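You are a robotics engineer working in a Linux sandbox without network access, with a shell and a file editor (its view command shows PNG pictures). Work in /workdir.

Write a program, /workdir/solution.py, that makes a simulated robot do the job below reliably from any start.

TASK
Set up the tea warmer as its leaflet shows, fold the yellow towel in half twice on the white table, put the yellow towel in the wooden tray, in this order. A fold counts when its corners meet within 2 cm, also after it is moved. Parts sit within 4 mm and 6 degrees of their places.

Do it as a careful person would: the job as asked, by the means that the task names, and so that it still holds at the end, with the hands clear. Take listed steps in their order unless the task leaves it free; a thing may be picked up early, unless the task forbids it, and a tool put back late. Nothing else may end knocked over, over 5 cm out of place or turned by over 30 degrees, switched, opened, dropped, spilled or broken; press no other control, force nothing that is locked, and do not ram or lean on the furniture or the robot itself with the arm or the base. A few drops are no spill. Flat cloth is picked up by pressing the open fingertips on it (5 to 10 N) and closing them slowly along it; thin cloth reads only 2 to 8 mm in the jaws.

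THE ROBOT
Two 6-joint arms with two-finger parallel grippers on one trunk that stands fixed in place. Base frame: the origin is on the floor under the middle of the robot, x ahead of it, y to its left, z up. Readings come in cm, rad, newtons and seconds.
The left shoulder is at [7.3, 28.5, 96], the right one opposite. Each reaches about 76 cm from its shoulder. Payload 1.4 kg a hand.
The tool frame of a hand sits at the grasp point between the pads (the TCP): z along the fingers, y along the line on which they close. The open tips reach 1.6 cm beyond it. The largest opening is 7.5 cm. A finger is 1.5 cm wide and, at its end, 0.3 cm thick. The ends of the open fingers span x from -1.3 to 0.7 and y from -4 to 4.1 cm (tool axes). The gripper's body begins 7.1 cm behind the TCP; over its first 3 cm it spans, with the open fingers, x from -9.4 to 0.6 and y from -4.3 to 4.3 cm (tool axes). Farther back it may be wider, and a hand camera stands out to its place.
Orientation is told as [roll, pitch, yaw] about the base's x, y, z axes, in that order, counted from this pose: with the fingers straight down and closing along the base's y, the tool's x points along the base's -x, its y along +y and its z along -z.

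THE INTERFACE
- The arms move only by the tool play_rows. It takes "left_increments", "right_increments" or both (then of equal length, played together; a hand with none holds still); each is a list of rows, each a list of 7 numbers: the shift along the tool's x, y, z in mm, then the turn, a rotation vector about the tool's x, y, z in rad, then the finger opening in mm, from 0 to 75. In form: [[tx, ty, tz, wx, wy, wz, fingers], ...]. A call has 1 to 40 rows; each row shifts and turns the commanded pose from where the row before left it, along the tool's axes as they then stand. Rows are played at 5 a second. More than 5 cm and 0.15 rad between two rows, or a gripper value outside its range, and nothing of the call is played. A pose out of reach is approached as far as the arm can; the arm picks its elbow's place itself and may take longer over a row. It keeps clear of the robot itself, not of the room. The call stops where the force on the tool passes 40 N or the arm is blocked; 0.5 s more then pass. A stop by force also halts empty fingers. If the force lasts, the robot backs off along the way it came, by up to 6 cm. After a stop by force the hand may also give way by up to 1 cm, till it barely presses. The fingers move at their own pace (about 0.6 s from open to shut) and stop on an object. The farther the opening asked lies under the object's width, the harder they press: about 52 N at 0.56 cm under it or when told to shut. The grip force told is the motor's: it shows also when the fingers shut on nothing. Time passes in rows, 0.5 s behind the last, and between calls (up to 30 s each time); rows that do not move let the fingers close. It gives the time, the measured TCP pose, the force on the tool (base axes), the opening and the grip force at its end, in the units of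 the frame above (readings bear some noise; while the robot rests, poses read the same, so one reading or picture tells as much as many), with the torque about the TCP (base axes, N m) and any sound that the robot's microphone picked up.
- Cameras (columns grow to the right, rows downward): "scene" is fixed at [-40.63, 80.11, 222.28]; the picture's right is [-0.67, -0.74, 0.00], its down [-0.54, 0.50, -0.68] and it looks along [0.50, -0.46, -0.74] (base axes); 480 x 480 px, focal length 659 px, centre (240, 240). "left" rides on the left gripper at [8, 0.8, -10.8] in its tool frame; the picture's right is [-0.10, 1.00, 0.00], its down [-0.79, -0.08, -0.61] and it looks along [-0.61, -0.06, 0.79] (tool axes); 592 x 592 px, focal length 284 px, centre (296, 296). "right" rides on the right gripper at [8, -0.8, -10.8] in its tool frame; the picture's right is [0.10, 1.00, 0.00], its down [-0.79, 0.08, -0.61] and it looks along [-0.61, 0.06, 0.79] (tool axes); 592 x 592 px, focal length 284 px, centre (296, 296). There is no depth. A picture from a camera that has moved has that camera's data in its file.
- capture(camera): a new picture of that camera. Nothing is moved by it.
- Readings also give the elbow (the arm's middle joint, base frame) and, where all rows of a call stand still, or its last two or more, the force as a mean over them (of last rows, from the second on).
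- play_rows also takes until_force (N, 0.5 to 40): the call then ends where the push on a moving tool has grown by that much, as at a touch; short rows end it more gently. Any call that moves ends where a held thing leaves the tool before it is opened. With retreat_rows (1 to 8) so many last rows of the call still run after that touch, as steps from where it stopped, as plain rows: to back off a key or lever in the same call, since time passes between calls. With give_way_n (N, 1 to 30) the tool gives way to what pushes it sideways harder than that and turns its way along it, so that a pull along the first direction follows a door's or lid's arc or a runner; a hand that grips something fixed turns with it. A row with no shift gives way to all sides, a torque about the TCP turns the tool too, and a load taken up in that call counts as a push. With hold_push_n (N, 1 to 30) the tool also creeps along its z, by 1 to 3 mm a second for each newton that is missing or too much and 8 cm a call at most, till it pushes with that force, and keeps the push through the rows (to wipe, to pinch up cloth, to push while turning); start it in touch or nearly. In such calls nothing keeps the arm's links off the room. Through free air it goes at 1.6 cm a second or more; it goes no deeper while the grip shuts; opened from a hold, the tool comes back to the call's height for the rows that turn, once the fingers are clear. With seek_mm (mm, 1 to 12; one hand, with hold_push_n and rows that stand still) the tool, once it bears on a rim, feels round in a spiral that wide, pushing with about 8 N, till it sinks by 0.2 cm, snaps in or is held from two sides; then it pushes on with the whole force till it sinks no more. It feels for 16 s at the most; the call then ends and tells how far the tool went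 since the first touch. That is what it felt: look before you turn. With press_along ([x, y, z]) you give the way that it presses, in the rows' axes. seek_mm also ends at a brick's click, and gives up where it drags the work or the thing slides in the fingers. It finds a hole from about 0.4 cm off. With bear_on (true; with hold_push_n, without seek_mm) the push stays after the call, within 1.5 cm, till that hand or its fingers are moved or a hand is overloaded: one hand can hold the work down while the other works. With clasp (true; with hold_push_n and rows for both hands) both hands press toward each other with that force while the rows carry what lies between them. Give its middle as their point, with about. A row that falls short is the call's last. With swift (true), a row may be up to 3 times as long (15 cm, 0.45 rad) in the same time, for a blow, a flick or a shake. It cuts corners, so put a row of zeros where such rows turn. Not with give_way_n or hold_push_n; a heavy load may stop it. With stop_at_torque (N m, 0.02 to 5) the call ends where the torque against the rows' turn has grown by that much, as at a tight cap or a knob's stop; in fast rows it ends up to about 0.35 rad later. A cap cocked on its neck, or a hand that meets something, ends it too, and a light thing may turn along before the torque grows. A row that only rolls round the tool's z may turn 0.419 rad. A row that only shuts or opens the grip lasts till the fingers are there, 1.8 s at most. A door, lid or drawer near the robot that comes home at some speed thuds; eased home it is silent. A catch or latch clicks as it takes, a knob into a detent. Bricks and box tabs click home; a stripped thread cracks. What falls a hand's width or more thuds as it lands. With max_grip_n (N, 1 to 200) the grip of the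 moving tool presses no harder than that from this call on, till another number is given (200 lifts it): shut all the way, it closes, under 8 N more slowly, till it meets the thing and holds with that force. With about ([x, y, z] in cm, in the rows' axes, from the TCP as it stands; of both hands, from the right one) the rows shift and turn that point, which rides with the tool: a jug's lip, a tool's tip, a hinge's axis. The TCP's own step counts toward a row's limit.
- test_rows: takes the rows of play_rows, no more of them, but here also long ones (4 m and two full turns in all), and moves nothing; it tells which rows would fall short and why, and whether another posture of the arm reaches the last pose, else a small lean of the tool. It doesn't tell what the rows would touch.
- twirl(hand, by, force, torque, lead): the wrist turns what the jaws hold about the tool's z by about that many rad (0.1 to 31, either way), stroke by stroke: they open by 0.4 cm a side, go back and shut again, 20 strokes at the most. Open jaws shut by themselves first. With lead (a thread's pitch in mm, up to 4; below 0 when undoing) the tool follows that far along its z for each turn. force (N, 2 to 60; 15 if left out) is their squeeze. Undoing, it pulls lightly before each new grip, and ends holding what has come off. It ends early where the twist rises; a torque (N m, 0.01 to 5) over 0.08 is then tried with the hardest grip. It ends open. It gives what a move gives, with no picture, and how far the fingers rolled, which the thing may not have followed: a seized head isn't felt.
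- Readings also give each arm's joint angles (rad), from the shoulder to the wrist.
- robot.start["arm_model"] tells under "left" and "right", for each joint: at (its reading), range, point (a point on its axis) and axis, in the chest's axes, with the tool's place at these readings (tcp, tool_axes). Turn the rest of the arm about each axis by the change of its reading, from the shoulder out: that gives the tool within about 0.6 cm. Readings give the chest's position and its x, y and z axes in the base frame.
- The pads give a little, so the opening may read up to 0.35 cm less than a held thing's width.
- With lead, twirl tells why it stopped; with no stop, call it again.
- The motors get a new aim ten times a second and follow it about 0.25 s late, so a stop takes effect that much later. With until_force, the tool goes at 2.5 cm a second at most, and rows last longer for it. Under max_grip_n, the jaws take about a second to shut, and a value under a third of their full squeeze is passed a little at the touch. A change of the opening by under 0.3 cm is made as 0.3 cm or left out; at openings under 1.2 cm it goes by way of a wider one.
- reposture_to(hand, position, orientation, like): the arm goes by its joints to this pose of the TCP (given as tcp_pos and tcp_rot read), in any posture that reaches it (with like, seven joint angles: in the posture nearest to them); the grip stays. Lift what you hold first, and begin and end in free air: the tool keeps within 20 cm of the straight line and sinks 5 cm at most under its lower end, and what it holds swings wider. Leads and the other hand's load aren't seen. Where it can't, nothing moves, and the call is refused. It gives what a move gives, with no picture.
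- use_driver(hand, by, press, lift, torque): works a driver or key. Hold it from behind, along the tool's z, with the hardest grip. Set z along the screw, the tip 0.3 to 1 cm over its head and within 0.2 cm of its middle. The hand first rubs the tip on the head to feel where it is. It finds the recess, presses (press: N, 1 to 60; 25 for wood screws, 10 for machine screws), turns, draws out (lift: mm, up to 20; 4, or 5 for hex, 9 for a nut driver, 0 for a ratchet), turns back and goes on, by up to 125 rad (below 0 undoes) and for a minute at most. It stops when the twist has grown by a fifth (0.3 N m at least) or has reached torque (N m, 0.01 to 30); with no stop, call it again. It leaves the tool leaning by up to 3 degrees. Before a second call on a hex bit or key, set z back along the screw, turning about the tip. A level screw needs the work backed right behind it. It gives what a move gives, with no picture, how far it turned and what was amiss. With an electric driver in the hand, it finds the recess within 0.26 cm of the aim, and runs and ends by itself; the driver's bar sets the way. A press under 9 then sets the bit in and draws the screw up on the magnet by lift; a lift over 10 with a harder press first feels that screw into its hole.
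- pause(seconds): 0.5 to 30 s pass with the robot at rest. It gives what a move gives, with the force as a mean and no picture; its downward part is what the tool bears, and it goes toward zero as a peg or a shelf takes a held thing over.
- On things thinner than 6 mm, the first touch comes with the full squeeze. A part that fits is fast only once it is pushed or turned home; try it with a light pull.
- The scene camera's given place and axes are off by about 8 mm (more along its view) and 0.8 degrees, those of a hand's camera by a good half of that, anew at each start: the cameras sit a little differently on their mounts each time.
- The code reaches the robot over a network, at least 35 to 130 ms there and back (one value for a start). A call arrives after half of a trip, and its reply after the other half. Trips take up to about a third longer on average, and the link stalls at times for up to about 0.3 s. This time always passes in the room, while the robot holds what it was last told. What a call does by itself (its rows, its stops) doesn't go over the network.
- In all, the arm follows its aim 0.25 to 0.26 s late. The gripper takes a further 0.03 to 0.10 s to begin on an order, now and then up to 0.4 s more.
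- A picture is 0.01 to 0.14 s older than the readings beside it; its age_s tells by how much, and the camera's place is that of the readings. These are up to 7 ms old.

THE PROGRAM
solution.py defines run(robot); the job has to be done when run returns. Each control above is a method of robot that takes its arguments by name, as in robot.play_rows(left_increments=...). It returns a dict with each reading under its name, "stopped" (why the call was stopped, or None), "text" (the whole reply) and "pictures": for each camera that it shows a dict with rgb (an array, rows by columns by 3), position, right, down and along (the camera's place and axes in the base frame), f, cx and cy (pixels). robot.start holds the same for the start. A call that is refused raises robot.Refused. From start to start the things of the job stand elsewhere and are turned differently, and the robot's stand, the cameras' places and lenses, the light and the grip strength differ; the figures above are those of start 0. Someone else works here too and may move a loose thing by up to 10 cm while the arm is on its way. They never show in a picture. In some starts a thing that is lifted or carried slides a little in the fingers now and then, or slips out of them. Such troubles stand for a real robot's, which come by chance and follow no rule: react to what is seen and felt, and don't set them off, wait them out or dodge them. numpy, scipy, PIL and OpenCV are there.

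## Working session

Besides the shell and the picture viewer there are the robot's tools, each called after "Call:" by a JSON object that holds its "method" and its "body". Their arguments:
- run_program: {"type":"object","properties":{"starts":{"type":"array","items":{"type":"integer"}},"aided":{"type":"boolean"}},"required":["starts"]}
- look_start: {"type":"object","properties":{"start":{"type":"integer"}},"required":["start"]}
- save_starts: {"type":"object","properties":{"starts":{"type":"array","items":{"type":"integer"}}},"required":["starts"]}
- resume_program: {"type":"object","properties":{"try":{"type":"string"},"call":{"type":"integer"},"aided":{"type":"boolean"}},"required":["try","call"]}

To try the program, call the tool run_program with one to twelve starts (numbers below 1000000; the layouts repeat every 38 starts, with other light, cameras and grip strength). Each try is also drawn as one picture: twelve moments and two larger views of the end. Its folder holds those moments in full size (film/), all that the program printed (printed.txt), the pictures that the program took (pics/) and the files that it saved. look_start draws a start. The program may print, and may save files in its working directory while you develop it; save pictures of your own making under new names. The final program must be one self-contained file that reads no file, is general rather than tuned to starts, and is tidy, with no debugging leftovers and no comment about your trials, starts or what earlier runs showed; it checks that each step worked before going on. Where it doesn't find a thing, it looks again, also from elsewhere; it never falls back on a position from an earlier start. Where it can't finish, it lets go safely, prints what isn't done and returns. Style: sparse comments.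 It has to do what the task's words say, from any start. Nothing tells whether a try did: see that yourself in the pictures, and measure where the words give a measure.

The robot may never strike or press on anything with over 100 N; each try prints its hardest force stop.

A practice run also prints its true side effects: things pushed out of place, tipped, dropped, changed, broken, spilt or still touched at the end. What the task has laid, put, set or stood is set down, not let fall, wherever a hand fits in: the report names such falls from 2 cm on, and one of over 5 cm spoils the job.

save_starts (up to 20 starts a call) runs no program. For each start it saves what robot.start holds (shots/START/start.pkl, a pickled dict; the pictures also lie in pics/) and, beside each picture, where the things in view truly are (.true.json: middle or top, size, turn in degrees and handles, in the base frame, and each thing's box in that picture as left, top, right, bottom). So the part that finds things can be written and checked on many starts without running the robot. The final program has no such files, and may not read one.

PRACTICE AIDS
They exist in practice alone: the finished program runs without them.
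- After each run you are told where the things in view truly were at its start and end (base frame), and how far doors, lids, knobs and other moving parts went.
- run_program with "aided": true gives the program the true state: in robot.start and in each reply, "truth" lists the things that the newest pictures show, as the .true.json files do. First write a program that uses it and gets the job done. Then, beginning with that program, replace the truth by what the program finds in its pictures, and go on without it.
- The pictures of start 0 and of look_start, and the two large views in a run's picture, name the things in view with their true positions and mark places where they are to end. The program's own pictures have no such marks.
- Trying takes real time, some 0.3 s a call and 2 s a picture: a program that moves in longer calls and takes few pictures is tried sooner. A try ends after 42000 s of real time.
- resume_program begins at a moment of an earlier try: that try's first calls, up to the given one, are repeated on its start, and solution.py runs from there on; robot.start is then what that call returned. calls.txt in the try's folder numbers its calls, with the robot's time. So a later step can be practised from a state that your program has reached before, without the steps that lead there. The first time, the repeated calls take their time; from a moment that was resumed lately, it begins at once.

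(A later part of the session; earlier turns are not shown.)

```bash
cd /workdir && cat dev/lab.py dev/rec.py dev/x2.py dev/x13.py tools/build.sh tools/res.sh tools/rb.sh tools/ed.py; sed -n 303,309p src/g_towel.py
```

```text
STARTS={0: [20.0, -52.1, 98.9, 27.4, -0.1, 96.8], 1: [30.7, -24.6, 103.2, 27.0, 4.5, 100.8], 2: [22.2, -50.5, 96.8, 26.5, 6.3, 96.8], 3: [29.6, -15.5, 99.3, 30.4, 13.8, 101.1], 4: [34.8, -18.7, 96.8, 30.6, 13.2, 96.8], 5: [21.8, -50.9, 96.7, 27.1, 3.4, 96.8], 6: [32.2, -36.0, 96.8, 27.1, -0.9, 96.8], 7: [20.0, -52.4, 96.8, 27.3, 1.1, 96.8], 8: [31.8, -30.9, 96.8, 26.8, 5.2, 96.8], 9: [31.4, -30.0, 96.8, 27.1, 3.3, 96.8], 10: [18.1, -53.7, 102.2, 27.3, 0.8, 96.9], 11: [24.9, -47.7, 96.7, 31.4, 11.3, 96.8], 12: [32.5, -28.5, 99.1, 27.3, 2.0, 96.9], 13: [24.2, -48.4, 96.7, 30.9, 12.2, 96.8], 14: [18.8, -53.0, 96.8, 27.3, 0.9, 96.8], 15: [23.8, -49.2, 96.6, 31.4, 11.3, 96.8], 16: [18.2, -53.0, 96.8, 27.2, 2.6, 96.8], 17: [31.0, -24.4, 101.9, 27.0, 4.1, 96.8], 18: [18.8, -52.8, 96.7, 27.4, 1.2, 96.8], 19: [31.9, -28.8, 96.8, 27.2, 2.3, 96.8], 20: [31.2, -24.1, 96.8, 26.7, 5.0, 96.7], 21: [31.6, -39.7, 96.8, 26.9, -4.2, 96.8], 22: [33.1, -21.7, 96.8, 26.6, 5.9, 96.8], 23: [17.1, -53.5, 96.8, 27.2, -1.3, 96.9], 24: [33.7, -28.6, 96.8, 26.8, 5.2, 96.9], 25: [32.8, -21.9, 99.7, 26.5, 6.3, 100.6], 26: [18.6, -52.8, 96.8, 27.2, 2.5, 96.9], 27: [24.4, -48.7, 96.7, 31.6, 11.2, 96.8], 28: [30.5, -25.0, 102.6, 26.7, 5.9, 100.8], 29: [32.5, -30.9, 96.8, 27.3, 1.9, 99.1], 30: [30.8, -24.7, 96.8, 27.2, 2.8, 96.8], 31: [31.1, -24.2, 96.8, 32.1, 8.9, 96.8], 32: [34.5, -31.0, 96.8, 27.0, 4.5, 96.8], 33: [23.4, -49.0, 96.8, 31.9, 9.7, 96.8], 34: [26.0, -46.8, 101.0, 30.6, 13.7, 99.5], 35: [21.2, -51.0, 96.8, 27.2, 1.9, 96.9], 36: [31.9, -23.2, 103.0, 27.0, 4.2, 96.8],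 37: [30.3, -25.2, 102.1, 26.6, 6.5, 96.8]}
def which(robot):
    p = np.r_[robot.start['right_tcp_pos'], robot.start['left_tcp_pos']]
    return min(STARTS, key=lambda s: norm(p - STARTS[s]))
def debug_picture(t, arm): t.worker.robot.capture(camera=arm.side)
def debug_plan(t, p):
    im = np.clip(p.image * 200, 0, 255).astype(np.uint8) * p.seen[..., None]
    im[p.cloth & ~morph(p.cloth, cv2.MORPH_ERODE, .15)] = (255, 0, 0)
    cv2.imwrite(f'plan_{t.worker.robot.n:03d}.jpg', im[::-1, ::-1, ::-1])
def truth_of(t):
    r = t.worker.robot; T = r.truth.get('yellow towel', dict(own_corners=np.zeros((4, 3)), top_z=0)); return np.array(T['own_corners']), T
def debug_corners(t, tag):
    C, T = truth_of(t); log('TOWEL', tag, 'mine', t.corners.ravel().round(1), 'true', C.ravel().round(1), 'top', T['top_z'], 'open', T.get('lies_open'))
def result(t, tag):
    C, T = truth_of(t); d = lambda a, b: (C[a] - C[b]).round(1)
    log('RESULT', tag, '#', t.worker.robot.n, '0-3', d(0, 3), '1-2', d(1, 2)[:2], *(('flap', (C[0] + C[3] - C[1] - C[2])[:2].round(1) / 2, 'max', norm(C[:, None] - C, axis=2).max().round(1)) if tag != 'fold1' else ()), 'top', round(T['top_z'] - 74, 1))
def quick_start(robot):
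    """Calibrates the right arm on the loose parts and pretends that the stack stands."""
    w = Worker(robot); w.calibrate(w.left); w.calibrate(w.right); w.park(w.left); tea = TeaWarmer(w)
    for x, y, z, yaw, lean in SEARCH_POSES[:3] + [(42, -14, 98, 25, 20), (34, -8, 96, -15, 5)]:
        w.travel(w.right, aim((x, y, z), yaw, lean)); tea.look()
    w.park(w.right); pretend(w); return w
def pretend(w):
    real = w.world.clearance; th = w.things
    def clearance(*a, **k):
        keep = th['teapot'].pose, th['lid'].pose; c = th['warmer'].pose[:3, 3]
        th['teapot'].pose, th['lid'].pose = upright(c + 5.38 * UP, -135), pose(c + 13.6 * UP)
        r = real(*a, **k); th['teapot'].pose, th['lid'].pose = keep; return r
    w.world.clearance = clearance
def debug_hang(t, arms, stopped):
    m = np.mean([tip_of(a) for a in arms], axis=0)
    log('   hang', t.worker.robot.n, (m - [0, 0, 74]).round(1), [a.width for a in arms], stopped or '', (truth_of(t)[0] - on_table(m)).ravel().round(1))
def pack_sheet(s):
    if s is None: return None
    d = dict(s.__dict__); p = d.pop('plan'); d['_plan'] = dict(seen=p.seen, cloth=p.cloth, yellow=np.uint8(np.clip(p.yellow * morph(p.cloth, cv2.MORPH_DILATE, 1) * 40, 0, 255))); return d
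def unkeep(t, w):
    if w.keep: t.brink = w.keep[0]
    if w.keep and len(w.keep) > 1 and w.keep[1]:
        d = dict(w.keep[1]); p = Plan.__new__(Plan); p.__dict__.update(d.pop('_plan')); p.yellow = p.yellow / 40.; t.sheet = Sheet.__new__(Sheet); t.sheet.__dict__.update(d, plan=p)

TRIALS = []
def debug_again(t):
    if not TRIALS: return False
    globals().update(TRIALS.pop(0)); return True


# ======== development wrapper ========
import pickle, time, traceback
np.set_printoptions(precision=2, suppress=True, linewidth=220)
_LOG = open('dev.txt', 'w', buffering=1)
def log(*a): print(*a, file=_LOG)
def _strip(r):
    r = dict(r)
    if 'pictures' in r: r['pictures'] = {c: {k: v for k, v in p.items() if k != 'rgb'} for c, p in r['pictures'].items()}
    return r
class Rec:
    def __init__(s, robot):
        s.r = robot; s.start = robot.start; s.Refused = robot.Refused; s.n = 0; s.truth = {}
        s.f = open('rec.pkl', 'wb'); pickle.dump(robot.start, s.f); s.note(robot.start)
    def note(s, r):
        s.seen = [t['name'] for t in r.get('truth') or []]
        for t in r.get('truth') or []: s.truth[t['name']] = t
    def __getattr__(s, name):
        def call(**k):
            t = time.time(); s.n += 1
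            r = getattr(s.r, name)(**k); s.note(r)
            pickle.dump((name, k, _strip(r)), s.f); s.f.flush()
            if name == 'play_rows':
                o = {a: b for a, b in k.items() if 'incre' not in a and a != 'press_along'}
                for h in ('left', 'right'):
                    if h + '_increments' in k:
                        log(f'  #{s.n} t{r["clock"]:.0f} {h[0]} n{len(k[h+"_increments"])}', np.array(r[h + '_tcp_pos']), np.degrees(r[h + '_tcp_rot']).round(0), 'F', r[h + '_force'], 'w', r[h + '_width'], r[h + '_finger_force'], o or '', (r['stopped'] or (r['text'].split('arm can: ')[1] if 'arm can: ' in r['text'] else ''))[:75], r.get('sound') or '', f'{time.time()-t:.1f}s')
            else: log(f'  #{s.n}', name, k, f'{time.time()-t:.1f}s')
            return r
        return call
_NAMES={'green tea warmer':'warmer','tealight':'tealight','cross grate':'grate','green teapot':'teapot','ginger piece':'ginger','steel infuser':'infuser','blooming tea ball':'ball','green teapot lid':'lid'}
def _overlay(view):
    im = view.rgb[:400].copy()
    for th, E in view.edges_before.items():
        if th.pose is None: continue
        T = th.place; u, n, a = image_normals(view, apply(T, E[:, :3]), E[:, 3:6] @ T[:3, :3].T)
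        e, b = edge_offsets(view.image, u, n, E[:, 6:], np.full(len(E), 3.)); ok = (b > .04) & (abs(e) < .6 + 1.5 * np.hypot(.35, .025 * norm(a, axis=1)))
        for q, k in zip(u, ok): cv2.circle(im, (int(q[0]), int(q[1])), 1, (0, 0, 255) if k else (255, 0, 0), -1)
    return im
def debug_look(worker, arm, view):
    log('     met', ' '.join(f'{t.name[:5]}:{m:.2f}/{len(view.edges.get(t, []))}' for t, m in view.met.items()), 'lost' if view.lost else '', [t.name for t in view.lost] or '')
    cv2.imwrite(f'ov_{worker.robot.n:03d}.jpg', _overlay(view)[..., ::-1], [1, 88])
def log_truth(robot, worker):
    T = {_NAMES[n]: t for n, t in robot.truth.items() if n in _NAMES}
    if 'warmer' in T:
        w = np.array(T['warmer']['centre']); out = []
        for n, z in dict(tealight=-1.1, grate=2.3, teapot=7.3, ginger=4.2, infuser=8.9, ball=7.6, lid=13.0).items():
            if n in T:
                d = np.array(T[n]['centre']) - w - [0, 0, z] - (.18 * heading(T[n]['yaw']) if n == 'teapot' else 0)
                if norm(d[:2]) < 5: out.append(f"{n[:5]}:{d[0]:.1f},{d[1]:.1f},{d[2]:.1f}" + (f" y{wrap(T[n]['yaw'] - T['warmer']['yaw'], 90):.0f}" if n in ('grate', 'teapot') else '') + (f" t{T[n]['tilt']}" if T[n]['tilt'] else ''))
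        log('TRUTH', ' | '.join(out))
def save_state(worker, name='state.pkl'):
    keys = ('errors', 'mount', 'white', 'opening', 'held')
    pickle.dump(dict(n=worker.robot.n, start={k: v for k, v in worker.robot.start.items() if k != 'pictures'}, cov=worker.world.cov, corners=getattr(worker, 'corners', None), keep=getattr(worker, 'keep', None), arms=[{k: getattr(a, k) for k in keys} for a in worker.arms], things={n: t.pose for n, t in worker.things.items()}), open(name, 'wb'))
    log('STATE', name, 'call', worker.robot.n)
def load_state(robot, path):
    import base64, zlib; S = pickle.loads(zlib.decompress(base64.b64decode(path))); now = robot.start; robot.start = S['start']
    worker = Worker(robot); worker.world.cov = S['cov']; worker.corners = S.get('corners'); worker.keep = S.get('keep')
    for a, d in zip(worker.arms, S['arms']):
        a.__dict__.update(d)
        if a.side + '_tcp_pos' in now: a.read(now)
    for n, T in S['things'].items(): worker.things[n].pose = T
    robot.start = dict(S['start'], **now); robot.n = S['n']
    return worker
def run(robot):
    robot = Rec(robot)
    try:
        worker = Worker(robot)
        worker.calibrate(worker.left); worker.calibrate(worker.right); worker.park(worker.left)
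        TeaWarmer(worker).set_up()
        robot.capture(camera='scene'); log_truth(robot, worker)
        worker.park(worker.right)
        save_state(worker)
    except Exception:
        log(traceback.format_exc()); print(traceback.format_exc()[-150:])
VAR = {}
def run(robot):
    robot = Rec(robot)
    try:
        if 'STATE' in globals():
            w = load_state(robot, STATE); pretend(w); t = Towel(w); t.corners = w.corners; v = V
            unkeep(t, w)
        else:
            v = VAR.get(which(robot), VAR.get('all', ({}, {}, {}))); w = quick_start(robot); t = Towel(w); t.find(); w.corners = t.corners; save_state(w)
        if any(v): log('RESULT variant', v)
        def keep(name): w.corners = t.corners; w.keep = t.brink, pack_sheet(t.sheet); save_state(w, name)
        if v[0] is not None:
            t.first_fold(**v[0]); debug_picture(t, t.left); result(t, 'fold1'); keep('state1.pkl')
        if v[1] is not None:
            t.second_fold(**v[1]); debug_picture(t, t.left); result(t, 'fold2'); keep('state2.pkl')
        if v[2] is not None:
            t.turn_round(); result(t, 'turned'); keep('state3.pkl'); t.into_tray(**v[2]); w.travel(t.left, w.overview(t.left, np.insert(t.corners, 2, TABLE, axis=1))); t.see(t.left, 1.2); result(t, 'end')
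    except Exception:
        log(traceback.format_exc()); print(traceback.format_exc()[-100:])
#!/bin/sh
cd /workdir; x=$1; shift; cat src/*.py dev/rec.py dev/lab.py dev/$x.py > solution.py; for l in "$@"; do echo "$l" >> solution.py; done; python -m pyflakes solution.py 2>/dev/null; python -m py_compile solution.py
#!/bin/sh
# res.sh [run number] [pattern to drop]
cd /workdir; n=${1:-$(ls runs | tail -1 | cut -c1-3)}
for d in runs/${n}_*; do echo "== $d"; grep -E "^RESULT|Error|Failed|STATE" $d/dev.txt | grep -vE "${2:-located|fed|STATE}" | sed 's/^RESULT //; s/  */ /g; s/\[ /[/g; s/ \]/]/g' | cut -c1-170; done
#!/bin/sh
# rb.sh xN run/state.pkl [lines]
cd /workdir; x=$1; st=$2; shift; shift; tools/build.sh $x "$@"; python tools/emb.py $st >> solution.py
def sub(path, old, new, count=1):
    path = {'A':'src/a_core.py','B':'src/b_shapes.py','C':'src/c_vision.py','D':'src/d_motion.py','E':'src/e_tea.py','F':'src/f_cloth.py','G':'src/g_towel.py'}.get(path, path)
    s = open(path).read()
    assert old in s, (path, old)
    open(path, 'w').write(s.replace(old, new, count))
            self.slide_jaws(arms, 0.0)
            self.carry({arm: [raised(arm.pose, 2)] for arm in arms}, 1.0)
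            misfits = [self.uneven(arm, self.sheet.place(offsets[arm]) - self.sheet.middle) for arm in arms]
            C = truth_of(self)[0]
            log('RESULT held', WIDE, NARROW, CLEAR, [arm.width for arm in arms], 'seen', np.round(misfits, 1), 'true', np.round([2 * tip_of(arms[0])[0] - C[0, 0] - C[3, 0], 2 * tip_of(arms[1])[0] - C[1, 0] - C[2, 0]], 1), 'span', (C[[3, 2], 0] - C[[0, 1], 0]).round(1), 'y', (C[[0, 1], 1] - C[[3, 2], 1]).round(1), 'top', np.round(np.array([top, top2]) - 74, 1))
            if max(map(abs, misfits)) < 1.6 and min(arm.width for arm in arms) > 0.12 and not debug_again(self):
                return True
```

```bash
cd /workdir && cat src/c_vision.py
```

```text
# ---------------------------------------------------------------- pictures

HAND = 15  # label of the fingers in a rendering; parts are numbered from 1
CLEAR_ROWS = 385  # below this row a hand camera sees its own gripper


def ramp(v, low, high):
    return np.clip((v - low) / (high - low), 0, 1)


class View:
    """A white-balanced picture with the pose of its camera."""

    def __init__(self, picture, white):
        self.rgb = picture['rgb']
        self.f, self.centre = picture['f'], np.array([picture['cx'], picture['cy']])
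        self.pose = pose(picture['position'], turn(turn_of(np.c_[picture['right'], picture['down'], picture['along']])))
        image = cv2.GaussianBlur(self.rgb.astype(np.float32), (0, 0), 0.7)
        pixels = image[:CLEAR_ROWS:3, ::3].reshape(-1, 3) + 1
        if white is None:
            white = np.median(image[470:560, 230:370], axis=(0, 1))
        for spread in (0.2, 0.1, 0.06):
            ratio = pixels / white
            level = ratio.mean(1)
            neutral = np.ptp(ratio, axis=1) < spread * level
            neutral &= level > 0.65 * np.percentile(level, 90)
            if neutral.sum() > 300:
                white = np.median(pixels[neutral], axis=0)
        self.white = white
        self.image = image / white.astype(np.float32)
        self.likeness, self.lost = {}, []

    def project(self, X):
        Y = (X - self.pose[:3, 3]) @ self.pose[:3, :3]
        return Y[..., :2] / np.maximum(Y[..., 2:], 0.5) * self.f + self.centre, Y[..., 2]

    def on_plane(self, pixels, z):
        rays = np.insert((np.asarray(pixels) - self.centre) / self.f, 2, 1.0, axis=-1) @ self.pose[:3, :3].T
        return self.pose[:3, 3] + rays * (z - self.pose[2, 3]) / np.minimum(rays[..., 2:], -0.05)

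    def like(self, colour):
        """How much each pixel looks like the colour, from 0 to 1."""
        if not self.likeness:
            r, g, b = cv2.split(cv2.GaussianBlur(self.image, (0, 0), 1.0))
            level = (r + g + b) / 3
            green, yellow = (g - r) / (level + 0.1), ((r + g) / 2 - b) / (level + 0.1)
            neutral = ramp(green, 0.18, 0.08) * ramp(yellow, 0.25, 0.12)
            ground = cv2.blur(cv2.dilate(cv2.medianBlur(level, 5), np.ones((15, 15))), (15, 15))
            self.likeness = {
                'green': ramp(green, 0.08, 0.2) * ramp(yellow - green, 0.25, 0.1),
                'yellow': ramp(yellow, 0.12, 0.3) * ramp(green, 0.05, -0.02),
                'olive': ramp(yellow, 0.15, 0.3) * ramp(green, -0.06, 0.0) * ramp(yellow - green, 0.05, 0.2) * ramp(level, 0.7, 0.55),
                'brown': ramp(-green, 0.2, 0.35) * ramp(level, 0.75, 0.6),
                'table': ramp(np.hypot(green, yellow), 0.11, 0.07) * ramp(level, 0.25, 0.4),
                'black': ramp(level, 0.6, 0.4) * neutral,
                'grey': ramp(level / ground, 0.92, 0.72) * neutral * ramp(level, 0.15, 0.3),
            }
        return self.likeness[colour]


def lookup(image, pixels, outside=0):
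    """Nearest values of a half-size or full-size map of the picture."""
    at = np.floor(pixels * (image.shape[1] / 592)).astype(int)
    inside = (at >= 0).all(-1) & (at[..., 0] < image.shape[1]) & (at[..., 1] < image.shape[0])
    return np.where(inside, image[at[..., 1] * inside, at[..., 0] * inside], outside)


def render(view, clouds):
    """Half-size depth and label maps of labelled point clouds."""
    key = np.full((CLEAR_ROWS // 2, 296), 1e7, np.float32)
    for label, cloud in clouds:
        u, depth = view.project(cloud)
        keep = (depth > 2) & (u >= 0).all(1) & (u[:, 0] < 592) & (u[:, 1] < CLEAR_ROWS - 1)
        u = (u[keep] / 2).astype(int)
        np.minimum.at(key.ravel(), u[:, 1] * 296 + u[:, 0], (np.round(depth[keep] * 50) * 16 + label).astype(np.float32))
    key = cv2.erode(key, np.ones((3, 3))).astype(int)
    return key // 16 / 50, key % 16


def edge_offsets(image, pixels, normals, channels, reach):
    """Where along each normal its channel drops most sharply, and by how much."""
    s = np.arange(-np.ceil(reach.max()) - 2, np.ceil(reach.max()) + 2.1, 0.5)
    at = (pixels[:, None] + s[:, None] * normals[:, None] - 0.5).astype(np.float32)
    values = cv2.remap(image, at[..., 0], at[..., 1], cv2.INTER_LINEAR, borderMode=cv2.BORDER_REPLICATE)
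    values = (values * channels[:, None]).sum(2)
    drop, s = values[:, :-4] - values[:, 4:], s[2:-2]
    drop = np.where((channels > 0).all(1, keepdims=True), abs(drop), drop)
    near = s / reach[:, None]
    i, j = np.arange(len(drop)), (drop * np.exp(-0.5 * near ** 2) * (abs(near) <= 1)).argmax(1)
    for _ in range(3):
        j = np.clip(j, 1, len(s) - 2)
        j = np.clip(j + (drop[i, j + 1] > drop[i, j]) - (drop[i, j - 1] > drop[i, j]), 1, len(s) - 2)
    a, b, c = drop[i, j - 1], drop[i, j], drop[i, j + 1]
    return s[j] + 0.5 * np.clip(0.5 * (a - c) / np.minimum(a - 2 * b + c, -1e-6), -1, 1), b


def image_normals(view, X, N):
    """Pixels, unit normals in the picture, and pixels per cm of shift, for edge points X with normals N."""
    u, depth = view.project(X)
    n = (N @ view.pose[:3, :3])[:, :2]
    return u, unit(n), N * (view.f / np.maximum(depth, 0.5) / np.maximum(norm(n, axis=1), 1e-3))[:, None]


def camera_mount(view, reading, opening):
    """The camera's pose in the frame of the fingers, fitted to their outline in a picture of the empty hand."""
    sides = []
    for s in (1, -1):
        corners = (FINGER_OUTLINE + [0, opening / 2, 0]) * [1, s, 1]
        for a, b, n in zip(corners, corners[1:], (12, 12, 2, 4, 22)):
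            sides += [np.r_[a + (b - a) * t, (b - a) * s] for t in 0.05 + 0.9 * (np.arange(n) + 0.5) / n]
    X, tangents = np.split(np.array(sides), 2, axis=1)
    nominal, prior, fits = inv(reading) @ view.pose, np.repeat([0.35, 0.005], 3) ** -2.0, []
    images = np.log(view.image + 0.25), view.image * 1.6
    for shift in product((0, -0.45, 0.45), (0, -0.5, 0.5), (0, -0.8, 0.8)):
        view.pose = nominal @ pose(shift)
        for reach in (24, 18, 14, 10, 6, 4, 3, 2, 2)[2 * any(shift):]:
            N = unit(np.cross(tangents, X - view.pose[:3, 3]))
            u, n, a = image_normals(view, X, N * np.sign(N[0, 1]))
            e, strength = edge_offsets(images[reach <= 4], u, n, np.tile(DARK, (len(X), 1)), np.full(len(X), reach))
            w = (strength > 0.1) / (1 + (e / max(0.5, reach / 2.5)) ** 2) ** 2 / 0.09
            J = -np.c_[a, np.cross(X - view.pose[:3, 3], a)]
            step = np.linalg.solve(J.T @ (J * w[:, None]) + np.diag(prior), J.T @ (w * e) + prior * gap(view.pose, nominal))
            view.pose = nudged(view.pose, step)
        fits.append((view.pose, np.mean((abs(e) < 0.8) & (strength > 0.1))))
        if fits[-1][1] > 0.85:
            break
    return max(fits, key=lambda fit: fit[1])


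# ---------------------------------------------------------------- what is where

OUTLINE_CHANNEL = {'green': GREEN, 'yellow': YELLOW, 'black': DARK, 'grey': DARK, 'olive': np.array([-0.3, 0.0, -0.7]),
                   'brown': np.array([0.4, -0.5, -0.5])}
ON_TABLE = (0.5, 0.5, 0.02, 0.002, 0.002, 0.04)


class World:
    """One Kalman filter over the arms' errors and the parts' poses, fed by edges in the hand cameras' pictures."""

    def __init__(self, arms):
        self.arms = arms
        self.things = all_things()
        self.slots, size = {}, 0
        for item, n in [(arm, len(Arm.SPREAD)) for arm in arms] + [(thing, 6) for thing in self.things.values()]:
            self.slots[item], size = slice(size, size + n), size + n
        self.cov = np.eye(size)
        for arm in arms:
            self.forget(arm, Arm.SPREAD)

    def forget(self, item, spread):
        slot = self.slots[item]
        self.cov[slot], self.cov[:, slot] = 0, 0
        self.cov[slot, slot] = np.diag(np.square(spread))

    def loosen(self, thing, amount):
        """Allows for a shift on its base, or for a slide and a swing between the fingers."""
        if thing.holder is None:
            ways = np.diag([1, 1, 0, 0, 0, 0.1 * bool(thing.symmetry)])
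        else:
            ways = np.diag([1, 0.2, 1, 0.04, 0.14, 0.04]) * ([1, 1, 1, 0, 0, 0] if thing.name == 'ball' else 1)
            ways[4, :3] = np.cross(ways[4, 3:], thing.pose[:3, 3])
        self.cov[self.slots[thing], self.slots[thing]] += ways.T @ ways * amount ** 2

    def arm_moved(self, arm, before):
        local = slice(self.slots[arm].stop - 6, self.slots[arm].stop)
        keep = arm.persistence(before)
        arm.errors[-6:] *= keep
        self.cov[local] *= keep
        self.cov[:, local] *= keep
        self.cov[local, local] += np.diag((1 - keep ** 2) * Arm.SPREAD[-6:] ** 2)

    def put(self, thing, T, spread, arm):
        """Takes in a part where that arm sees it, so that it shares the arm's errors."""
        thing.pose, thing.holder = T, None
        self.forget(thing, spread)
        ray, link, first = T[:3, 3] - apply(arm.pose, arm.mount[:3, 3]), np.eye(len(self.cov)), self.slots[thing].start
        a = np.c_[np.eye(2), -ray[:2] / ray[2]]
        link[first:first + 2, self.slots[arm]] = np.c_[a, np.cross(T[:3, 3] - arm.pose[:3, 3], a)] @ arm.error_terms
        link[first + 5, self.slots[arm]] = arm.error_terms[5]
        self.cov = link @ self.cov @ link.T

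    def hold(self, thing, arm):
        thing.pose, thing.holder = inv(arm.pose) @ thing.pose, arm
        self.forget(thing, (0.03, 0.1, 0.03, 0.005, 0.005, 0.005))

    def known(self):
        return [thing for thing in self.things.values() if thing.pose is not None]

    def trusted(self, view, *also):
        return [thing for thing in self.known() if thing in also or thing not in view.lost]

    def clearance(self, poses, opening, skip=(), held=None, fingers=COARSE_FINGER):
        """For each pose of a hand, how far it and what it holds stay from the parts."""
        clouds = [both_fingers(fingers, opening), HAND_BODY] + ([apply(held.pose, held.tree.data[::5])] if held else [])
        slack = np.concatenate([np.full(len(cloud), s) for cloud, s in zip(clouds, (0.1, 0.6, 0.2))])
        T = np.array(poses)
        X = np.vstack(clouds) @ T[:, :3, :3].transpose(0, 2, 1) + T[:, None, :3, 3]
        room = np.where(slack > 0.5, X[..., 2] - TABLE - 1, 3.0)
        for thing in self.known():
            if thing.holder is None and thing not in skip:
                Y = apply(inv(thing.pose), X)
                near = (Y[..., 2] < thing.height + 3) & (norm(Y[..., :2], axis=2) < thing.radius + 3)
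                distance = thing.tree.query(Y[near], distance_upper_bound=3.6)[0]
                room[near] = np.minimum(room[near], distance - np.broadcast_to(slack, near.shape)[near])
        return room.min(1)

    def snapshot(self):
        return self.cov.copy(), [arm.errors.copy() for arm in self.arms], [thing.pose for thing in self.things.values()]

    def restore(self, snapshot):
        self.cov = snapshot[0].copy()
        for arm, errors in zip(self.arms, snapshot[1]):
            arm.errors = errors.copy()
        for thing, T in zip(self.things.values(), snapshot[2]):
            thing.pose = T

    def correct(self, x):
        for arm in self.arms:
            arm.errors = arm.errors + x[self.slots[arm]]
        for thing in self.known():
            thing.pose = nudged(thing.pose, x[self.slots[thing]])

    def rendering(self, view, arm, things):
        view.pose = arm.pose @ arm.mount
        labels = list(self.things.values())
        clouds = [(labels.index(thing) + 1, apply(thing.place, thing.cloud)) for thing in things]
        return render(view, clouds + [(HAND, apply(arm.pose, both_fingers(FINGER, arm.width)))])

    def visible_edges(self, view, arm, things):
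        depths, labels = self.rendering(view, arm, self.known())
        colours = np.array(['table'] + [thing.colour for thing in self.things.values()] + ['hand'] * HAND)
        near_hand = cv2.dilate((labels == HAND).astype(np.uint8), np.ones((3, 3)))
        found = {}
        for thing in things:
            T = thing.place
            E = thing.edges(apply(inv(T), view.pose[:3, 3]))
            X = apply(T, E[:, :3])
            u, n, _ = image_normals(view, X, E[:, 3:6] @ T[:3, :3].T)
            depth = view.project(X)[1]
            outline = ~E[:, 6:].any(1)
            behind, within = colours[lookup(labels, u + 6 * n)], lookup(labels, u - 2 * n)
            ok = (u > 5).all(1) & (u[:, 0] < 587) & (depth > 3) & (lookup(near_hand, u, 1) == 0)
            ok &= (within == list(self.things).index(thing.name) + 1) & (lookup(depths, u) > depth - np.where(outline, 3.0, 1.0))
            ok &= ~outline | ((behind != thing.colour) & (behind != 'hand') & (lookup(depths, u + 6 * n) > depth - 0.5))
            E[outline, 6:] = OUTLINE_CHANNEL.get(thing.colour, 0)
            if thing.colour in ('black', 'grey'):
                E[outline & (behind == 'green'), 6:] = -GREEN
            if ok.sum() >= 12:
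                first = np.unique(np.c_[u[ok] // 4, outline[ok]], axis=0, return_index=True)[1]
                found[thing] = E[ok][first]
        return found

    def jacobian(self, arm, thing, X, a):
        """How the filter's terms move the part's points X along a, as seen from the hand."""
        J = np.zeros((len(X), len(self.cov)))
        J[:, self.slots[thing]] = np.c_[a, np.cross(X - thing.place[:3, 3], a)]
        if thing.holder is arm:
            J[:, self.slots[thing]] = J[:, self.slots[thing]] @ np.kron(np.eye(2), arm.pose[:3, :3])
        else:
            J[:, self.slots[arm]] = -np.c_[a, np.cross(X - arm.pose[:3, 3], a)] @ arm.error_terms
        return J

    def rough_step(self, view, arm, things):
        """Tries out the three main ways in which the filter's errors can shift the picture."""
        rows, flows = [], []
        for thing, E in self.visible_edges(view, arm, things).items():
            E = E[::1 + len(E) // 30]
            X = apply(thing.place, E[:, :3])
            u, n, _ = image_normals(view, X, E[:, 3:6] @ thing.place[:3, :3].T)
            slopes = np.stack([view.project(X + d)[0] - u for d in 0.01 * np.eye(3)], 2) * 100
            rows.append(np.c_[u, n, E[:, 6:]])
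            flows.append(self.jacobian(arm, thing, X.repeat(2, 0), slopes.reshape(-1, 3)))
        if not rows:
            return np.zeros(len(self.cov))
        (u, n, channels), root = np.split(np.vstack(rows), [2, 4], axis=1), np.linalg.cholesky(self.cov)
        shifts, sizes, ways = np.linalg.svd(np.vstack(flows) @ root, full_matrices=False)
        counts = np.minimum(sizes[:3] / np.sqrt(len(u)) * 1.6, (18, 12, 4)).astype(int)
        tries = np.stack(np.meshgrid(*(np.arange(-k, k + 1) * 4 / (k + 0.5) for k in counts)), -1).reshape(-1, 3)
        at = u + (tries * sizes[:3] @ shifts[:, :3].T).reshape(len(tries), -1, 2)
        inner, outer = (cv2.remap(view.image, (at + s * n).astype(np.float32), None, cv2.INTER_NEAREST,
                                  borderMode=cv2.BORDER_REPLICATE) for s in (-3, 3))
        drop = ((inner - outer) * channels).sum(2)
        scores = ramp(np.where((channels > 0).all(1), abs(drop), drop), 0.03, 0.2).mean(1) - 0.012 * (tries ** 2).sum(1)
        return root @ (tries[scores.argmax()] @ ways[:3])

    def fit(self, view, arm, things, rough=False):
        """Updates the filter from one picture. Gives, for each part in view, the share of its edges that were met."""
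        prior = np.linalg.inv(self.cov)
        x = self.rough_step(view, arm, things) if rough else np.zeros(len(self.cov))
        self.correct(x)
        for stage, widest in enumerate((12, 9, 7, 5, 4, 3, 2, 2) if rough else (28, 18, 11, 7, 4, 3, 2, 2)):
            view.pose = arm.pose @ arm.mount
            if stage in (0, 2, 4):
                edges = self.visible_edges(view, arm, things)
            info, pull, met = prior.copy(), -prior @ x, {}
            for thing, E in edges.items():
                T = thing.place
                X = apply(T, E[:, :3])
                u, n, a = image_normals(view, X, E[:, 3:6] @ T[:3, :3].T)
                J = self.jacobian(arm, thing, X, a)
                reach = np.clip(3 * np.sqrt(((J @ self.cov) * J).sum(1)) + 2, 2, widest)
                e, strength = edge_offsets(view.image, u, n, E[:, 6:], reach)
                noise = np.hypot(0.35, 0.025 * norm(a, axis=1))
                w = ramp(strength, 0.025, 0.1) / (1 + (e / np.maximum(1.3 * noise, reach / 3)) ** 2) ** 2
                w *= min(1, 40 / len(E)) / noise ** 2
                info += J.T @ (J * w[:, None])
                pull += J.T @ (w * e)
                met[thing] = np.mean((strength > 0.04) & (abs(e) < 0.6 + 1.5 * noise))
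            step = np.linalg.solve(info, pull)
            x += step
            self.correct(step)
        self.cov = np.linalg.inv(info)
        self.cov = (self.cov + self.cov.T) / 2
        for thing in self.known():  # what the linear model misses in a large correction
            self.loosen(thing, 0.3 * norm(x[self.slots[thing]][:2]))
        view.pose = arm.pose @ arm.mount
        view.edges = edges
        return met

    def match(self, view, thing, E, origins, free):
        """Colour contrast across the edges E for each origin, scaled down where they are hidden."""
        steps = (-0.9, 0.5) if thing.colour in ('green', 'brown') and len(origins) > 1 else (-0.3, 0.3)
        inner, outer = (view.project(origins[:, None] + E[:, :3] + s * E[:, 3:6])[0] for s in steps)
        seen = lookup(free, inner) & lookup(free, outer)
        like = view.like(thing.colour)
        contrast = ((lookup(like, inner) - lookup(like, outer)) * seen).sum(1)
        score = contrast / np.maximum(seen.sum(1), 0.75 * len(E))
        if thing.colour == 'yellow':
            halo = view.project(origins[:, None] + around(17) * (thing.radius + 1.3) + UP)[0]
            seen = lookup(free, halo)
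            score *= ramp((lookup(view.like('table'), halo) * seen).sum(1) / np.maximum(seen.sum(1), 1), 0.35, 0.65)
        return score

    def candidates(self, view, arm, thing, z, low, high):
        others = [other for other in self.known() if other is not thing and other.name != 'dish']
        free = self.rendering(view, arm, others)[1] == 0
        grid = np.stack(np.meshgrid(*[np.arange(-3.8, 4, 0.4)] * 2, [0.0]), -1).reshape(-1, 3)
        tiles = np.stack(np.meshgrid(*(np.arange(a + 4, b + 3.9, 8) for a, b in zip(low, high)), [z]), -1).reshape(-1, 3)
        origins, scores = [tiles[:1]], [0]
        for tile in tiles[(abs(view.project(tiles)[0] - [296, 190]) < [380, 270]).all(1)]:
            E = thing.edges(view.pose[:3, 3] - tile, 1 if thing.symmetry in (90, 360) else None)
            E = E[~E[:, 6:].any(1)] if thing.outlined else E[~(E[:, 6:] > 0).all(1)]
            E = E[outermost(E, view.pose[:3, 3] - tile)] if thing.colour != 'black' else E
            origins.append(tile + grid)
            scores.append(self.match(view, thing, E[::max(1, len(E) // 45)], origins[-1], free))
        origins, scores = np.vstack(origins), np.hstack(scores) * 1.0
        scores *= ((origins[:, :2] > low) & (origins[:, :2] < high)).all(1)
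        for _ in range(3):
            best = scores.argmax()
            if scores[best] < 0.45:
                return
            yield origins[best], scores[best]
            scores[norm(origins - origins[best], axis=1) < 3] = 0

    def scan_yaw(self, view, arm, thing):
        """Turns a part about its axis to where its notches, arms or handle show best."""
        free = self.rendering(view, arm, [])[1] == 0
        origin = thing.place[:3, 3]
        if thing.name == 'warmer':
            u = view.project(origin + around(721)[:-1, None] * np.linspace(5.72, 6.0, 4)[:, None] + 5 * UP)[0]
            at = (u - 0.5).astype(np.float32)
            rim = np.log(cv2.remap(view.image, at[..., 0], at[..., 1], cv2.INTER_LINEAR).mean(1) + 0.05)
            seen = ndimage.minimum_filter1d(lookup(free, u).all(1), 21, mode='wrap')
            odd = ramp(norm(rim - ndimage.median_filter(rim, (61, 1), mode='wrap'), axis=1), 0.05, 0.25) * seen
            window = 1.5 * (abs(np.arange(-30, 31)) <= 10) - 0.5
            scores = ndimage.convolve1d(odd, window / 42, mode='wrap').reshape(4, -1).sum(0)
            yaws = np.arange(180) / 2
        else:
            yaws, scores = np.arange(0, thing.symmetry, thing.symmetry / 90), []
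            for yaw in yaws:
                R = turn(UP * np.radians(yaw))
                E = thing.edges((view.pose[:3, 3] - origin) @ R)
                E = E[norm(E[:, :2], axis=1) > (2.6 if thing.name == 'grate' else 6.0)][::3]
                scores.append(self.match(view, thing, np.c_[E[:, :3] @ R.T, E[:, 3:6] @ R.T], origin[None], free)[0])
        return yaws[np.argmax(scores)], np.max(scores)

    def best_of(self, view, arm, thing, poses, keep=False):
        """Fits the part from each of the poses and takes the one whose edges are met best."""
        before, fits = self.snapshot(), []
        for T in ([None] if keep else []) + poses:
            self.restore(before)
            if T is not None:
                self.put(thing, T, ON_TABLE, arm)
            share = self.fit(view, arm, self.trusted(view, thing)).get(thing, 0)
            fits.append(((share - 0.7) * len(view.edges.get(thing, ())) + 8 * (T is None), share, self.snapshot()))
        _, share, state = max(fits, key=lambda fit: fit[0])
        self.restore(state)
        return share

    def turns(self, view, arm, thing):
        """The poses that a scan round the part's axis suggests."""
        yaw = self.scan_yaw(view, arm, thing)[0] if thing.name != 'tray' else 0.0
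        return [pose(thing.pose[:3, 3], turn(UP * np.radians(yaw + flip))) for flip in range(0, thing.symmetry, 180)]

    def find(self, view, arm, thing, low, high, z=TABLE, needed=0.42):
        """Searches a rectangle for a part standing at height z and takes the best fit into the filter."""
        thing.pose, thing.holder = None, None
        before, best = self.snapshot(), (needed, None)
        for origin, score in list(self.candidates(view, arm, thing, z, low, high)):
            if score < best[0]:
                break
            self.restore(before)
            poses = [pose(origin)]
            if thing.symmetry:
                self.put(thing, poses[0], ON_TABLE, arm)
                if thing.colour == 'green':
                    self.fit(view, arm, self.trusted(view, thing))
                poses = self.turns(view, arm, thing)
                self.restore(before)
            share = self.best_of(view, arm, thing, poses)
            log('     cand', thing.name, origin, round(score, 2), round(share, 2))
            if share ** 2 * score > best[0]:
                best = share ** 2 * score, self.snapshot()
        self.restore(best[1] or before)
        return best[1] is not None


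def outermost(E, eye):
    """Which edges lie on the hull of the whole figure."""
    rays = E[:, :3] - eye
    rays = rays[:, :2] / rays[:, 2:]
    sides = ConvexHull(rays).equations
    return (rays @ sides[:, :2].T + sides[:, 2]).max(1) > -0.15 / eye[2]
```

```bash
cd /workdir && cat src/b_shapes.py; cat tools/pm.py; ls runs | tail -8; ls runs/086_start23 runs/086_start23/film
```

```text
# ---------------------------------------------------------------- shapes

GRAIN = 0.12
GREEN, YELLOW, DARK = np.array([[-1.6, 1.6, 0.0], [0.5, 0.5, -1.0], [-0.33, -0.34, -0.33]])
EITHER = -DARK  # a step in brightness, whichever way


def around(n):
    a = np.linspace(0, 2 * np.pi, n)
    return np.c_[np.cos(a), np.sin(a), 0 * a]


def traced(outline):
    """Points and outward normals along a counter-clockwise polyline."""
    points, normals = [], []
    for a, b in zip(np.array(outline[:-1], float), np.array(outline[1:], float)):
        n = int(norm(b - a) / GRAIN) + 2
        points.append(np.linspace(a, b, n))
        normals.append(np.tile(unit((b - a)[::-1] * [1, -1]), (n, 1)))
    return np.vstack(points), np.vstack(normals)


def lathe(profile):
    """A surface is a grid of points with a grid of normals."""
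    points, normals = traced(profile)
    u = around(int(6.3 * points[:, 0].max() / GRAIN))
    return [v[:, :1, None] * u + v[:, 1:, None] * UP for v in (points, normals)]


def tube(path):
    """A round tube through points (x, z, radius)."""
    path = np.array(path, float)
    length = np.r_[0, np.cumsum(norm(np.diff(path[:, :2], axis=0), axis=1))]
    x, z, r = CubicSpline(length, path)(np.arange(0, length[-1], GRAIN)).T
    across = unit(np.c_[-np.gradient(z), 0 * x, np.gradient(x)])
    u = around(48)
    normals = across[:, None] * u[:, :1] + u[:, 1:2] * [0, 1, 0]
    return np.c_[x, 0 * x, z][:, None] + normals * r[:, None, None], normals


def bar(yaw, start, end, half, height):
    points, normals = traced([(half, 0), (half, height), (-half, height), (-half, 0), (half, 0), (half, 0.01)])
    along = np.arange(start, end, GRAIN)[:, None, None] * heading(yaw)
    points, normals = (v[:, :1] * heading(yaw + 90) + v[:, 1:] * UP for v in (points, normals))
    return points + along, normals + 0 * along


def tray_wall(yaw, distance, half):
    points, normals = traced([(-0.6, 0), (0, 0), (0, 2.5), (-0.6, 2.5), (-0.6, 0.5)])
    along = np.arange(-half, half, GRAIN)[:, None, None] * heading(yaw + 90) + distance * heading(yaw)
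    points, normals = (v[:, :1] * heading(yaw) + v[:, 1:] * UP for v in (points, normals))
    return points + along, normals + 0 * along


def ring(r, z, channel):
    """A mark is rows of point, tangent, outward direction and the colour channel that is higher inside."""
    u = around(int(6.3 * r / GRAIN))
    return np.c_[u * r + z * UP, np.cross(UP, u), u, np.tile(channel, (len(u), 1))]


def stroke(a, b, outward, channel):
    points = np.linspace(a, b, int(norm(b - a) / GRAIN) + 2)
    return np.c_[points, np.tile(np.r_[unit(b - a), outward, channel], (len(points), 1))]


class Thing:
    """A rigid part. Its pose is that of its bottom centre, in the world or in the hand that holds it."""

    def __init__(self, name, colour, outlined, plain=(), marks=(), symmetry=0, cut=None):
        self.name, self.colour, self.outlined, self.symmetry = name, colour, outlined, symmetry
        self.cut = cut or (lambda X, margin: np.zeros(len(X), bool))
        self.marks = np.vstack([np.zeros((0, 12)), *marks])
        cloud = np.vstack([points.reshape(-1, 3) for points, _ in (*outlined, *plain)])
        self.cloud = thinned(cloud[~self.cut(cloud, 0.0)], 0.1)
        self.radius, self.height = norm(self.cloud[:, :2], axis=1).max(), self.cloud[:, 2].max()
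        self.tree = cKDTree(thinned(self.cloud, 0.2))
        self.pose, self.holder = None, None

    @property
    def place(self):
        return self.pose if self.holder is None else self.holder.pose @ self.pose

    def edges(self, eye, surfaces=None):
        """Rows of point, normal across the line of sight, and colour channel (zero on an outline)."""
        rows = []
        for points, normals in self.outlined[:surfaces]:
            facing = np.einsum('ijk,ijk->ij', normals, eye - points)
            for a, b in ((np.s_[:-1], np.s_[1:]), (np.s_[:, :-1], np.s_[:, 1:])):
                flips = facing[a] * facing[b] < 0
                w = (facing[a][flips] / (facing[a][flips] - facing[b][flips]))[:, None]
                p, n = (v[a][flips] * (1 - w) + v[b][flips] * w for v in (points, normals))
                rows.append(np.c_[p, unit(n), 0 * p][~self.cut(p, 0.3)])
        p, tangent, outward, channel = np.split(self.marks, 4, axis=1)
        n = unit(np.cross(tangent, eye - p))
        rows.append(np.c_[p, n * np.sign((n * outward).sum(1))[:, None], channel])
        return np.vstack(rows)


def thinned(cloud, size):
    return cloud[np.unique(np.round(cloud / size).astype(np.int64) @ [1, 1 << 12, 1 << 24], return_index=True)[1]]


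def all_things():
    def notches(X, margin):
        glossy_side = (abs(X[:, 2] - 2.5) < 2.1) & (margin > 0)
        return glossy_side | (abs(X[:, :2]).min(1) < 0.52 + margin) & (X[:, 2] > 4.2) & (norm(X[:, :2], axis=1) > 5)

    def underside(X, margin):
        return (X[:, 2] < 2.0) & (margin > 0)

    def joints(X, margin):
        return (abs(X[:, :2]).min(1) < 0.4 + margin) & (abs(norm(X[:, :2], axis=1) - 2.4) < margin)

    def tray_corners(X, margin):
        return (abs(X[:, :2]) > np.array([13.5, 10.5]) - 6 * margin).all(1)

    quarters = [(heading(yaw), heading(yaw + 90)) for yaw in (0, 90, 180, 270)]
    rim = ring(5.59, 5.0, DARK)
    notch_sides = [stroke(u * 5.68 + v * s * 0.52 + 5 * UP, u * 6.04 + v * s * 0.52 + 5 * UP, v * s, EITHER)
                   for u, v in quarters for s in (1, -1)]
    ball = [(1.6 * np.sin(a), 1.6 * (1 - np.cos(a))) for a in np.linspace(0, np.pi, 17)]
    things = [
        Thing('warmer', 'green', [lathe([(0, 0), (5.9, 0), (6.19, 0.25), (6.2, 4.8), (6.13, 5), (5.59, 5)])],
              [lathe([(5.59, 5), (5.59, 0.6), (2.36, 0.6), (2.36, 1), (2.11, 1), (2.11, 0.6), (0, 0.6)])],
              [rim[~notches(rim[:, :3], 0.3)], *notch_sides], 90, notches),
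        Thing('grate', 'black', [lathe([(1.6, 0), (2.32, 0), (2.32, 1.15), (1.6, 1.15), (1.6, 0), (1.61, 0)]),
                                 *(bar(yaw, 2.3, 6.6, 0.385, 1.15) for yaw in (0, 90, 180, 270))], (), (), 90, joints),
        Thing('teapot', 'green',
              [lathe([(0, 0), (3.66, 0), (5.0, 1), (5.62, 2), (5.76, 3), (5.75, 4), (5.64, 5), (5.32, 6), (4.67, 7),
                      (3.56, 8), (3.15, 8.2), (3.28, 8.3), (3.28, 8.8), (2.94, 8.8)]),
               tube([(4.9, 6.9, 0.55), (7.6, 7.1, 0.55), (8.7, 6.4, 0.55), (9.0, 5, 0.55), (8.7, 3.7, 0.55),
                     (7.9, 3.1, 0.55), (5.8, 2.4, 0.55)]),
               tube([(-5.5, 3.5, 1.02), (-7.3, 5.1, 0.8), (-8.1, 7, 0.6), (-8.95, 8.3, 0.47)])],
              [lathe([(2.94, 8.8), (2.94, 8)]), lathe([(3.5, 0.5), (0, 0.5)])], [ring(2.94, 8.8, DARK)], 360, underside),
        Thing('lid', 'green',
              [lathe([(2.2, 0.8), (3.29, 0.8), (3.29, 1.0), (2.0, 1.85), (0.65, 2.4)]),
               lathe([(0.65, 2.4), (0.65, 2.65), (1.12, 2.95), (1.12, 3.35), (0.6, 3.8), (0, 3.8)])],
              [lathe([(0, 0), (2.2, 0), (2.2, 0.8)])]),
        Thing('tealight', 'yellow', [], [lathe([(0, 0), (1.9, 0), (1.9, 1.6), (0, 1.6)])], [ring(1.82, 1.56, YELLOW)]),
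        Thing('ball', 'olive', [lathe(ball)]),
        Thing('ginger', 'yellow', [lathe([(0, 0), (0.9, 0), (1.07, 0.5), (1.06, 1.1), (0.88, 1.6), (0, 1.6)])]),
        Thing('infuser', 'grey', [],
              [lathe([(0, 0), (2.63, 0), (2.63, 5.8), (3.2, 5.8), (3.2, 6), (2.53, 6), (2.53, 0.15), (0, 0.15)])],
              [ring(2.53, 6, DARK), ring(3.19, 6, EITHER)]),
        Thing('tray', 'brown', [tray_wall(yaw, *sizes) for yaw, sizes in zip((0, 90, 180, 270), [(13.5, 10.5), (10.5, 13.5)] * 2)],
              [(block((-13, -10, 0.5), (13, 10, 0.5), 0.15), None)], (), 180, tray_corners),
        Thing('dish', 'white', [], [lathe([(0, 0), (1.8, 0), (3.0, 1.1), (1.5, 0.4), (0, 0.4)])]),
    ]
    return {thing.name: thing for thing in things}


# One finger, in the tool frame: x, distance outward from the gripping face, z.
FINGER_OUTLINE = np.array([[0.74, 2.38, -5.2], [0.69, 0.76, -1.2], [0.68, 0.28, 1.55], [0.59, 0.01, 1.52],
                           [-0.7, -0.02, 1.26], [-4.86, 0.22, -3.5]])


def finger_cloud(step):
    rows = []
    for z in np.arange(1.55, -7.2, -step):
        far = np.interp(z, [-7.2, -3.5, 1.26, 1.55], [-8.0, -4.86, -0.7, 0.55])
        thick = np.interp(z, [-7.2, -5.2, -1.2, 1.55], [2.8, 2.38, 0.76, 0.28])
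        for x in np.linspace(0.7, far, int((0.7 - far) / step) + 2):
            rows += [(x, t, z) for t in np.linspace(0, thick, int(thick / step) + 2)]
    return np.array(rows)


def block(low, high, step=0.8):
    axes = [np.linspace(a, b, int((b - a) / step) + 2) for a, b in zip(low, high)]
    grid = np.stack(np.meshgrid(*axes), -1).reshape(-1, 3)
    return grid[(np.isclose(grid, low) | np.isclose(grid, high)).any(1)]


FINGER, COARSE_FINGER = finger_cloud(0.15), finger_cloud(0.5)
HAND_BODY = np.vstack([block((-9.4, -4.6, -10.5), (0.6, 4.6, -7.1), 1.2), block((0.6, -2.6, -14.5), (10.6, 2.6, -9.0), 1.2)])


def both_fingers(finger, opening):
    return np.vstack([(finger + [0, opening / 2, 0]) * [1, s, 1] for s in (1, -1)])
"""pm.py cols w crop(x0,y0,x1,y1|full) run:call,call ... -> view/m.png (pictures by call number)"""
import sys,glob,cv2,numpy as np,pickle
sys.path.insert(0,'/workdir/tools')
from recs import load
cols,w=int(sys.argv[1]),int(sys.argv[2]); crop=None if sys.argv[3]=='full' else list(map(int,sys.argv[3].split(',')))
ims=[]; cv2.imwrite('/workdir/view/m.png',np.zeros((8,8,3),np.uint8))
for a in sys.argv[4:]:
    run,sel=a.split(':'); run=glob.glob(f'/workdir/runs/{run}*')[0] if '_' not in run else '/workdir/runs/'+run
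    L=[l.split() for l in open(run+'/dev.txt') if l.startswith('  #') and ' capture ' in l]
    files=sorted(glob.glob(run+'/pics/*.png'))[-len(L):]; by={int(l[0][1:]):f for l,f in zip(L,files)}; ks=sorted(by)
    for s in sel.split(','):
        if s[0]=='p': fs=[(s,glob.glob(f'{run}/plan_{int(s[1:]):03d}.jpg')[0])]
        elif '-' in s[1:]: lo,hi=s.rstrip('lrs').split('-'); fs=[(k,by[k]) for k in ks if int(lo)<=k<=int(hi) and (s[-1].isdigit() or by[k].split('_')[-1][0]==s[-1])]
        else: k=ks[int(s)] if s[0]=='-' else min(ks,key=lambda k:abs(k-int(s)+.1)); fs=[(k,by[k])]
        for k,f in fs:
            im=cv2.imread(f); h=w if not crop else w*(crop[3]-crop[1])//(crop[2]-crop[0])
            if crop and s[0]!='p' and 'scene' not in f: im=im[crop[1]:crop[3],crop[0]:crop[2]]
            if 'scene' in f: im=im[100:480,0:380]
            sc=min(w/im.shape[1],h/im.shape[0]); im=cv2.resize(im,None,fx=sc,fy=sc,interpolation=cv2.INTER_AREA if sc<1 else cv2.INTER_CUBIC)
            o=np.zeros((h,w,3),np.uint8); o[:im.shape[0],:im.shape[1]]=im[:h,:w]
            cv2.putText(o,f'{run.split("/")[-1].replace("_start","/")} #{k}{f.split("_")[-1][0] if s[0]!="p" else ""}',(3,13),0,.45,(0,0,255),1,16); ims.append(o)
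ims+=[ims[0]*0]*(-len(ims)%cols)
cv2.imwrite('/workdir/view/m.png',np.vstack([np.hstack(ims[i:i+cols]) for i in range(0,len(ims),cols)]))
085_start21
085_start34
086_start12
086_start14
086_start21
086_start23
086_start3
086_start8
runs/086_start23:
calls.txt
dev.txt
film
film.png
ov_005.jpg
ov_007.jpg
ov_009.jpg
ov_011.jpg
ov_013.jpg
ov_016.jpg
ov_018.jpg
ov_020.jpg
ov_022.jpg
ov_024.jpg
ov_026.jpg
ov_028.jpg
ov_037.jpg
ov_039.jpg
ov_053.jpg
ov_065.jpg
ov_108.jpg
ov_110.jpg
ov_122.jpg
ov_136.jpg
ov_149.jpg
ov_160.jpg
ov_163.jpg
ov_177.jpg
ov_187.jpg
ov_197.jpg
ov_200.jpg
ov_222.jpg
pics
plan_020.jpg
plan_022.jpg
plan_024.jpg
plan_026.jpg
plan_028.jpg
plan_037.jpg
plan_039.jpg
plan_041.jpg
plan_047.jpg
plan_049.jpg
plan_053.jpg
plan_055.jpg
plan_061.jpg
plan_063.jpg
plan_065.jpg
plan_067.jpg
plan_073.jpg
plan_075.jpg
plan_077.jpg
plan_078.jpg
plan_089.jpg
plan_090.jpg
plan_108.jpg
plan_110.jpg
plan_122.jpg
plan_136.jpg
plan_149.jpg
plan_160.jpg
plan_163.jpg
plan_177.jpg
plan_187.jpg
plan_197.jpg
plan_200.jpg
plan_222.jpg
printed.txt
rec.pkl
solution.py
state.pkl
state1.pkl
state2.pkl
state3.pkl

runs/086_start23/film:
00_0s.png
01_18s.png
02_45s.png
03_68s.png
04_86s.png
05_104s.png
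06_146s.png
07_176s.png
08_210s.png
09_247s.png
10_313s.png
11_363s.png
```

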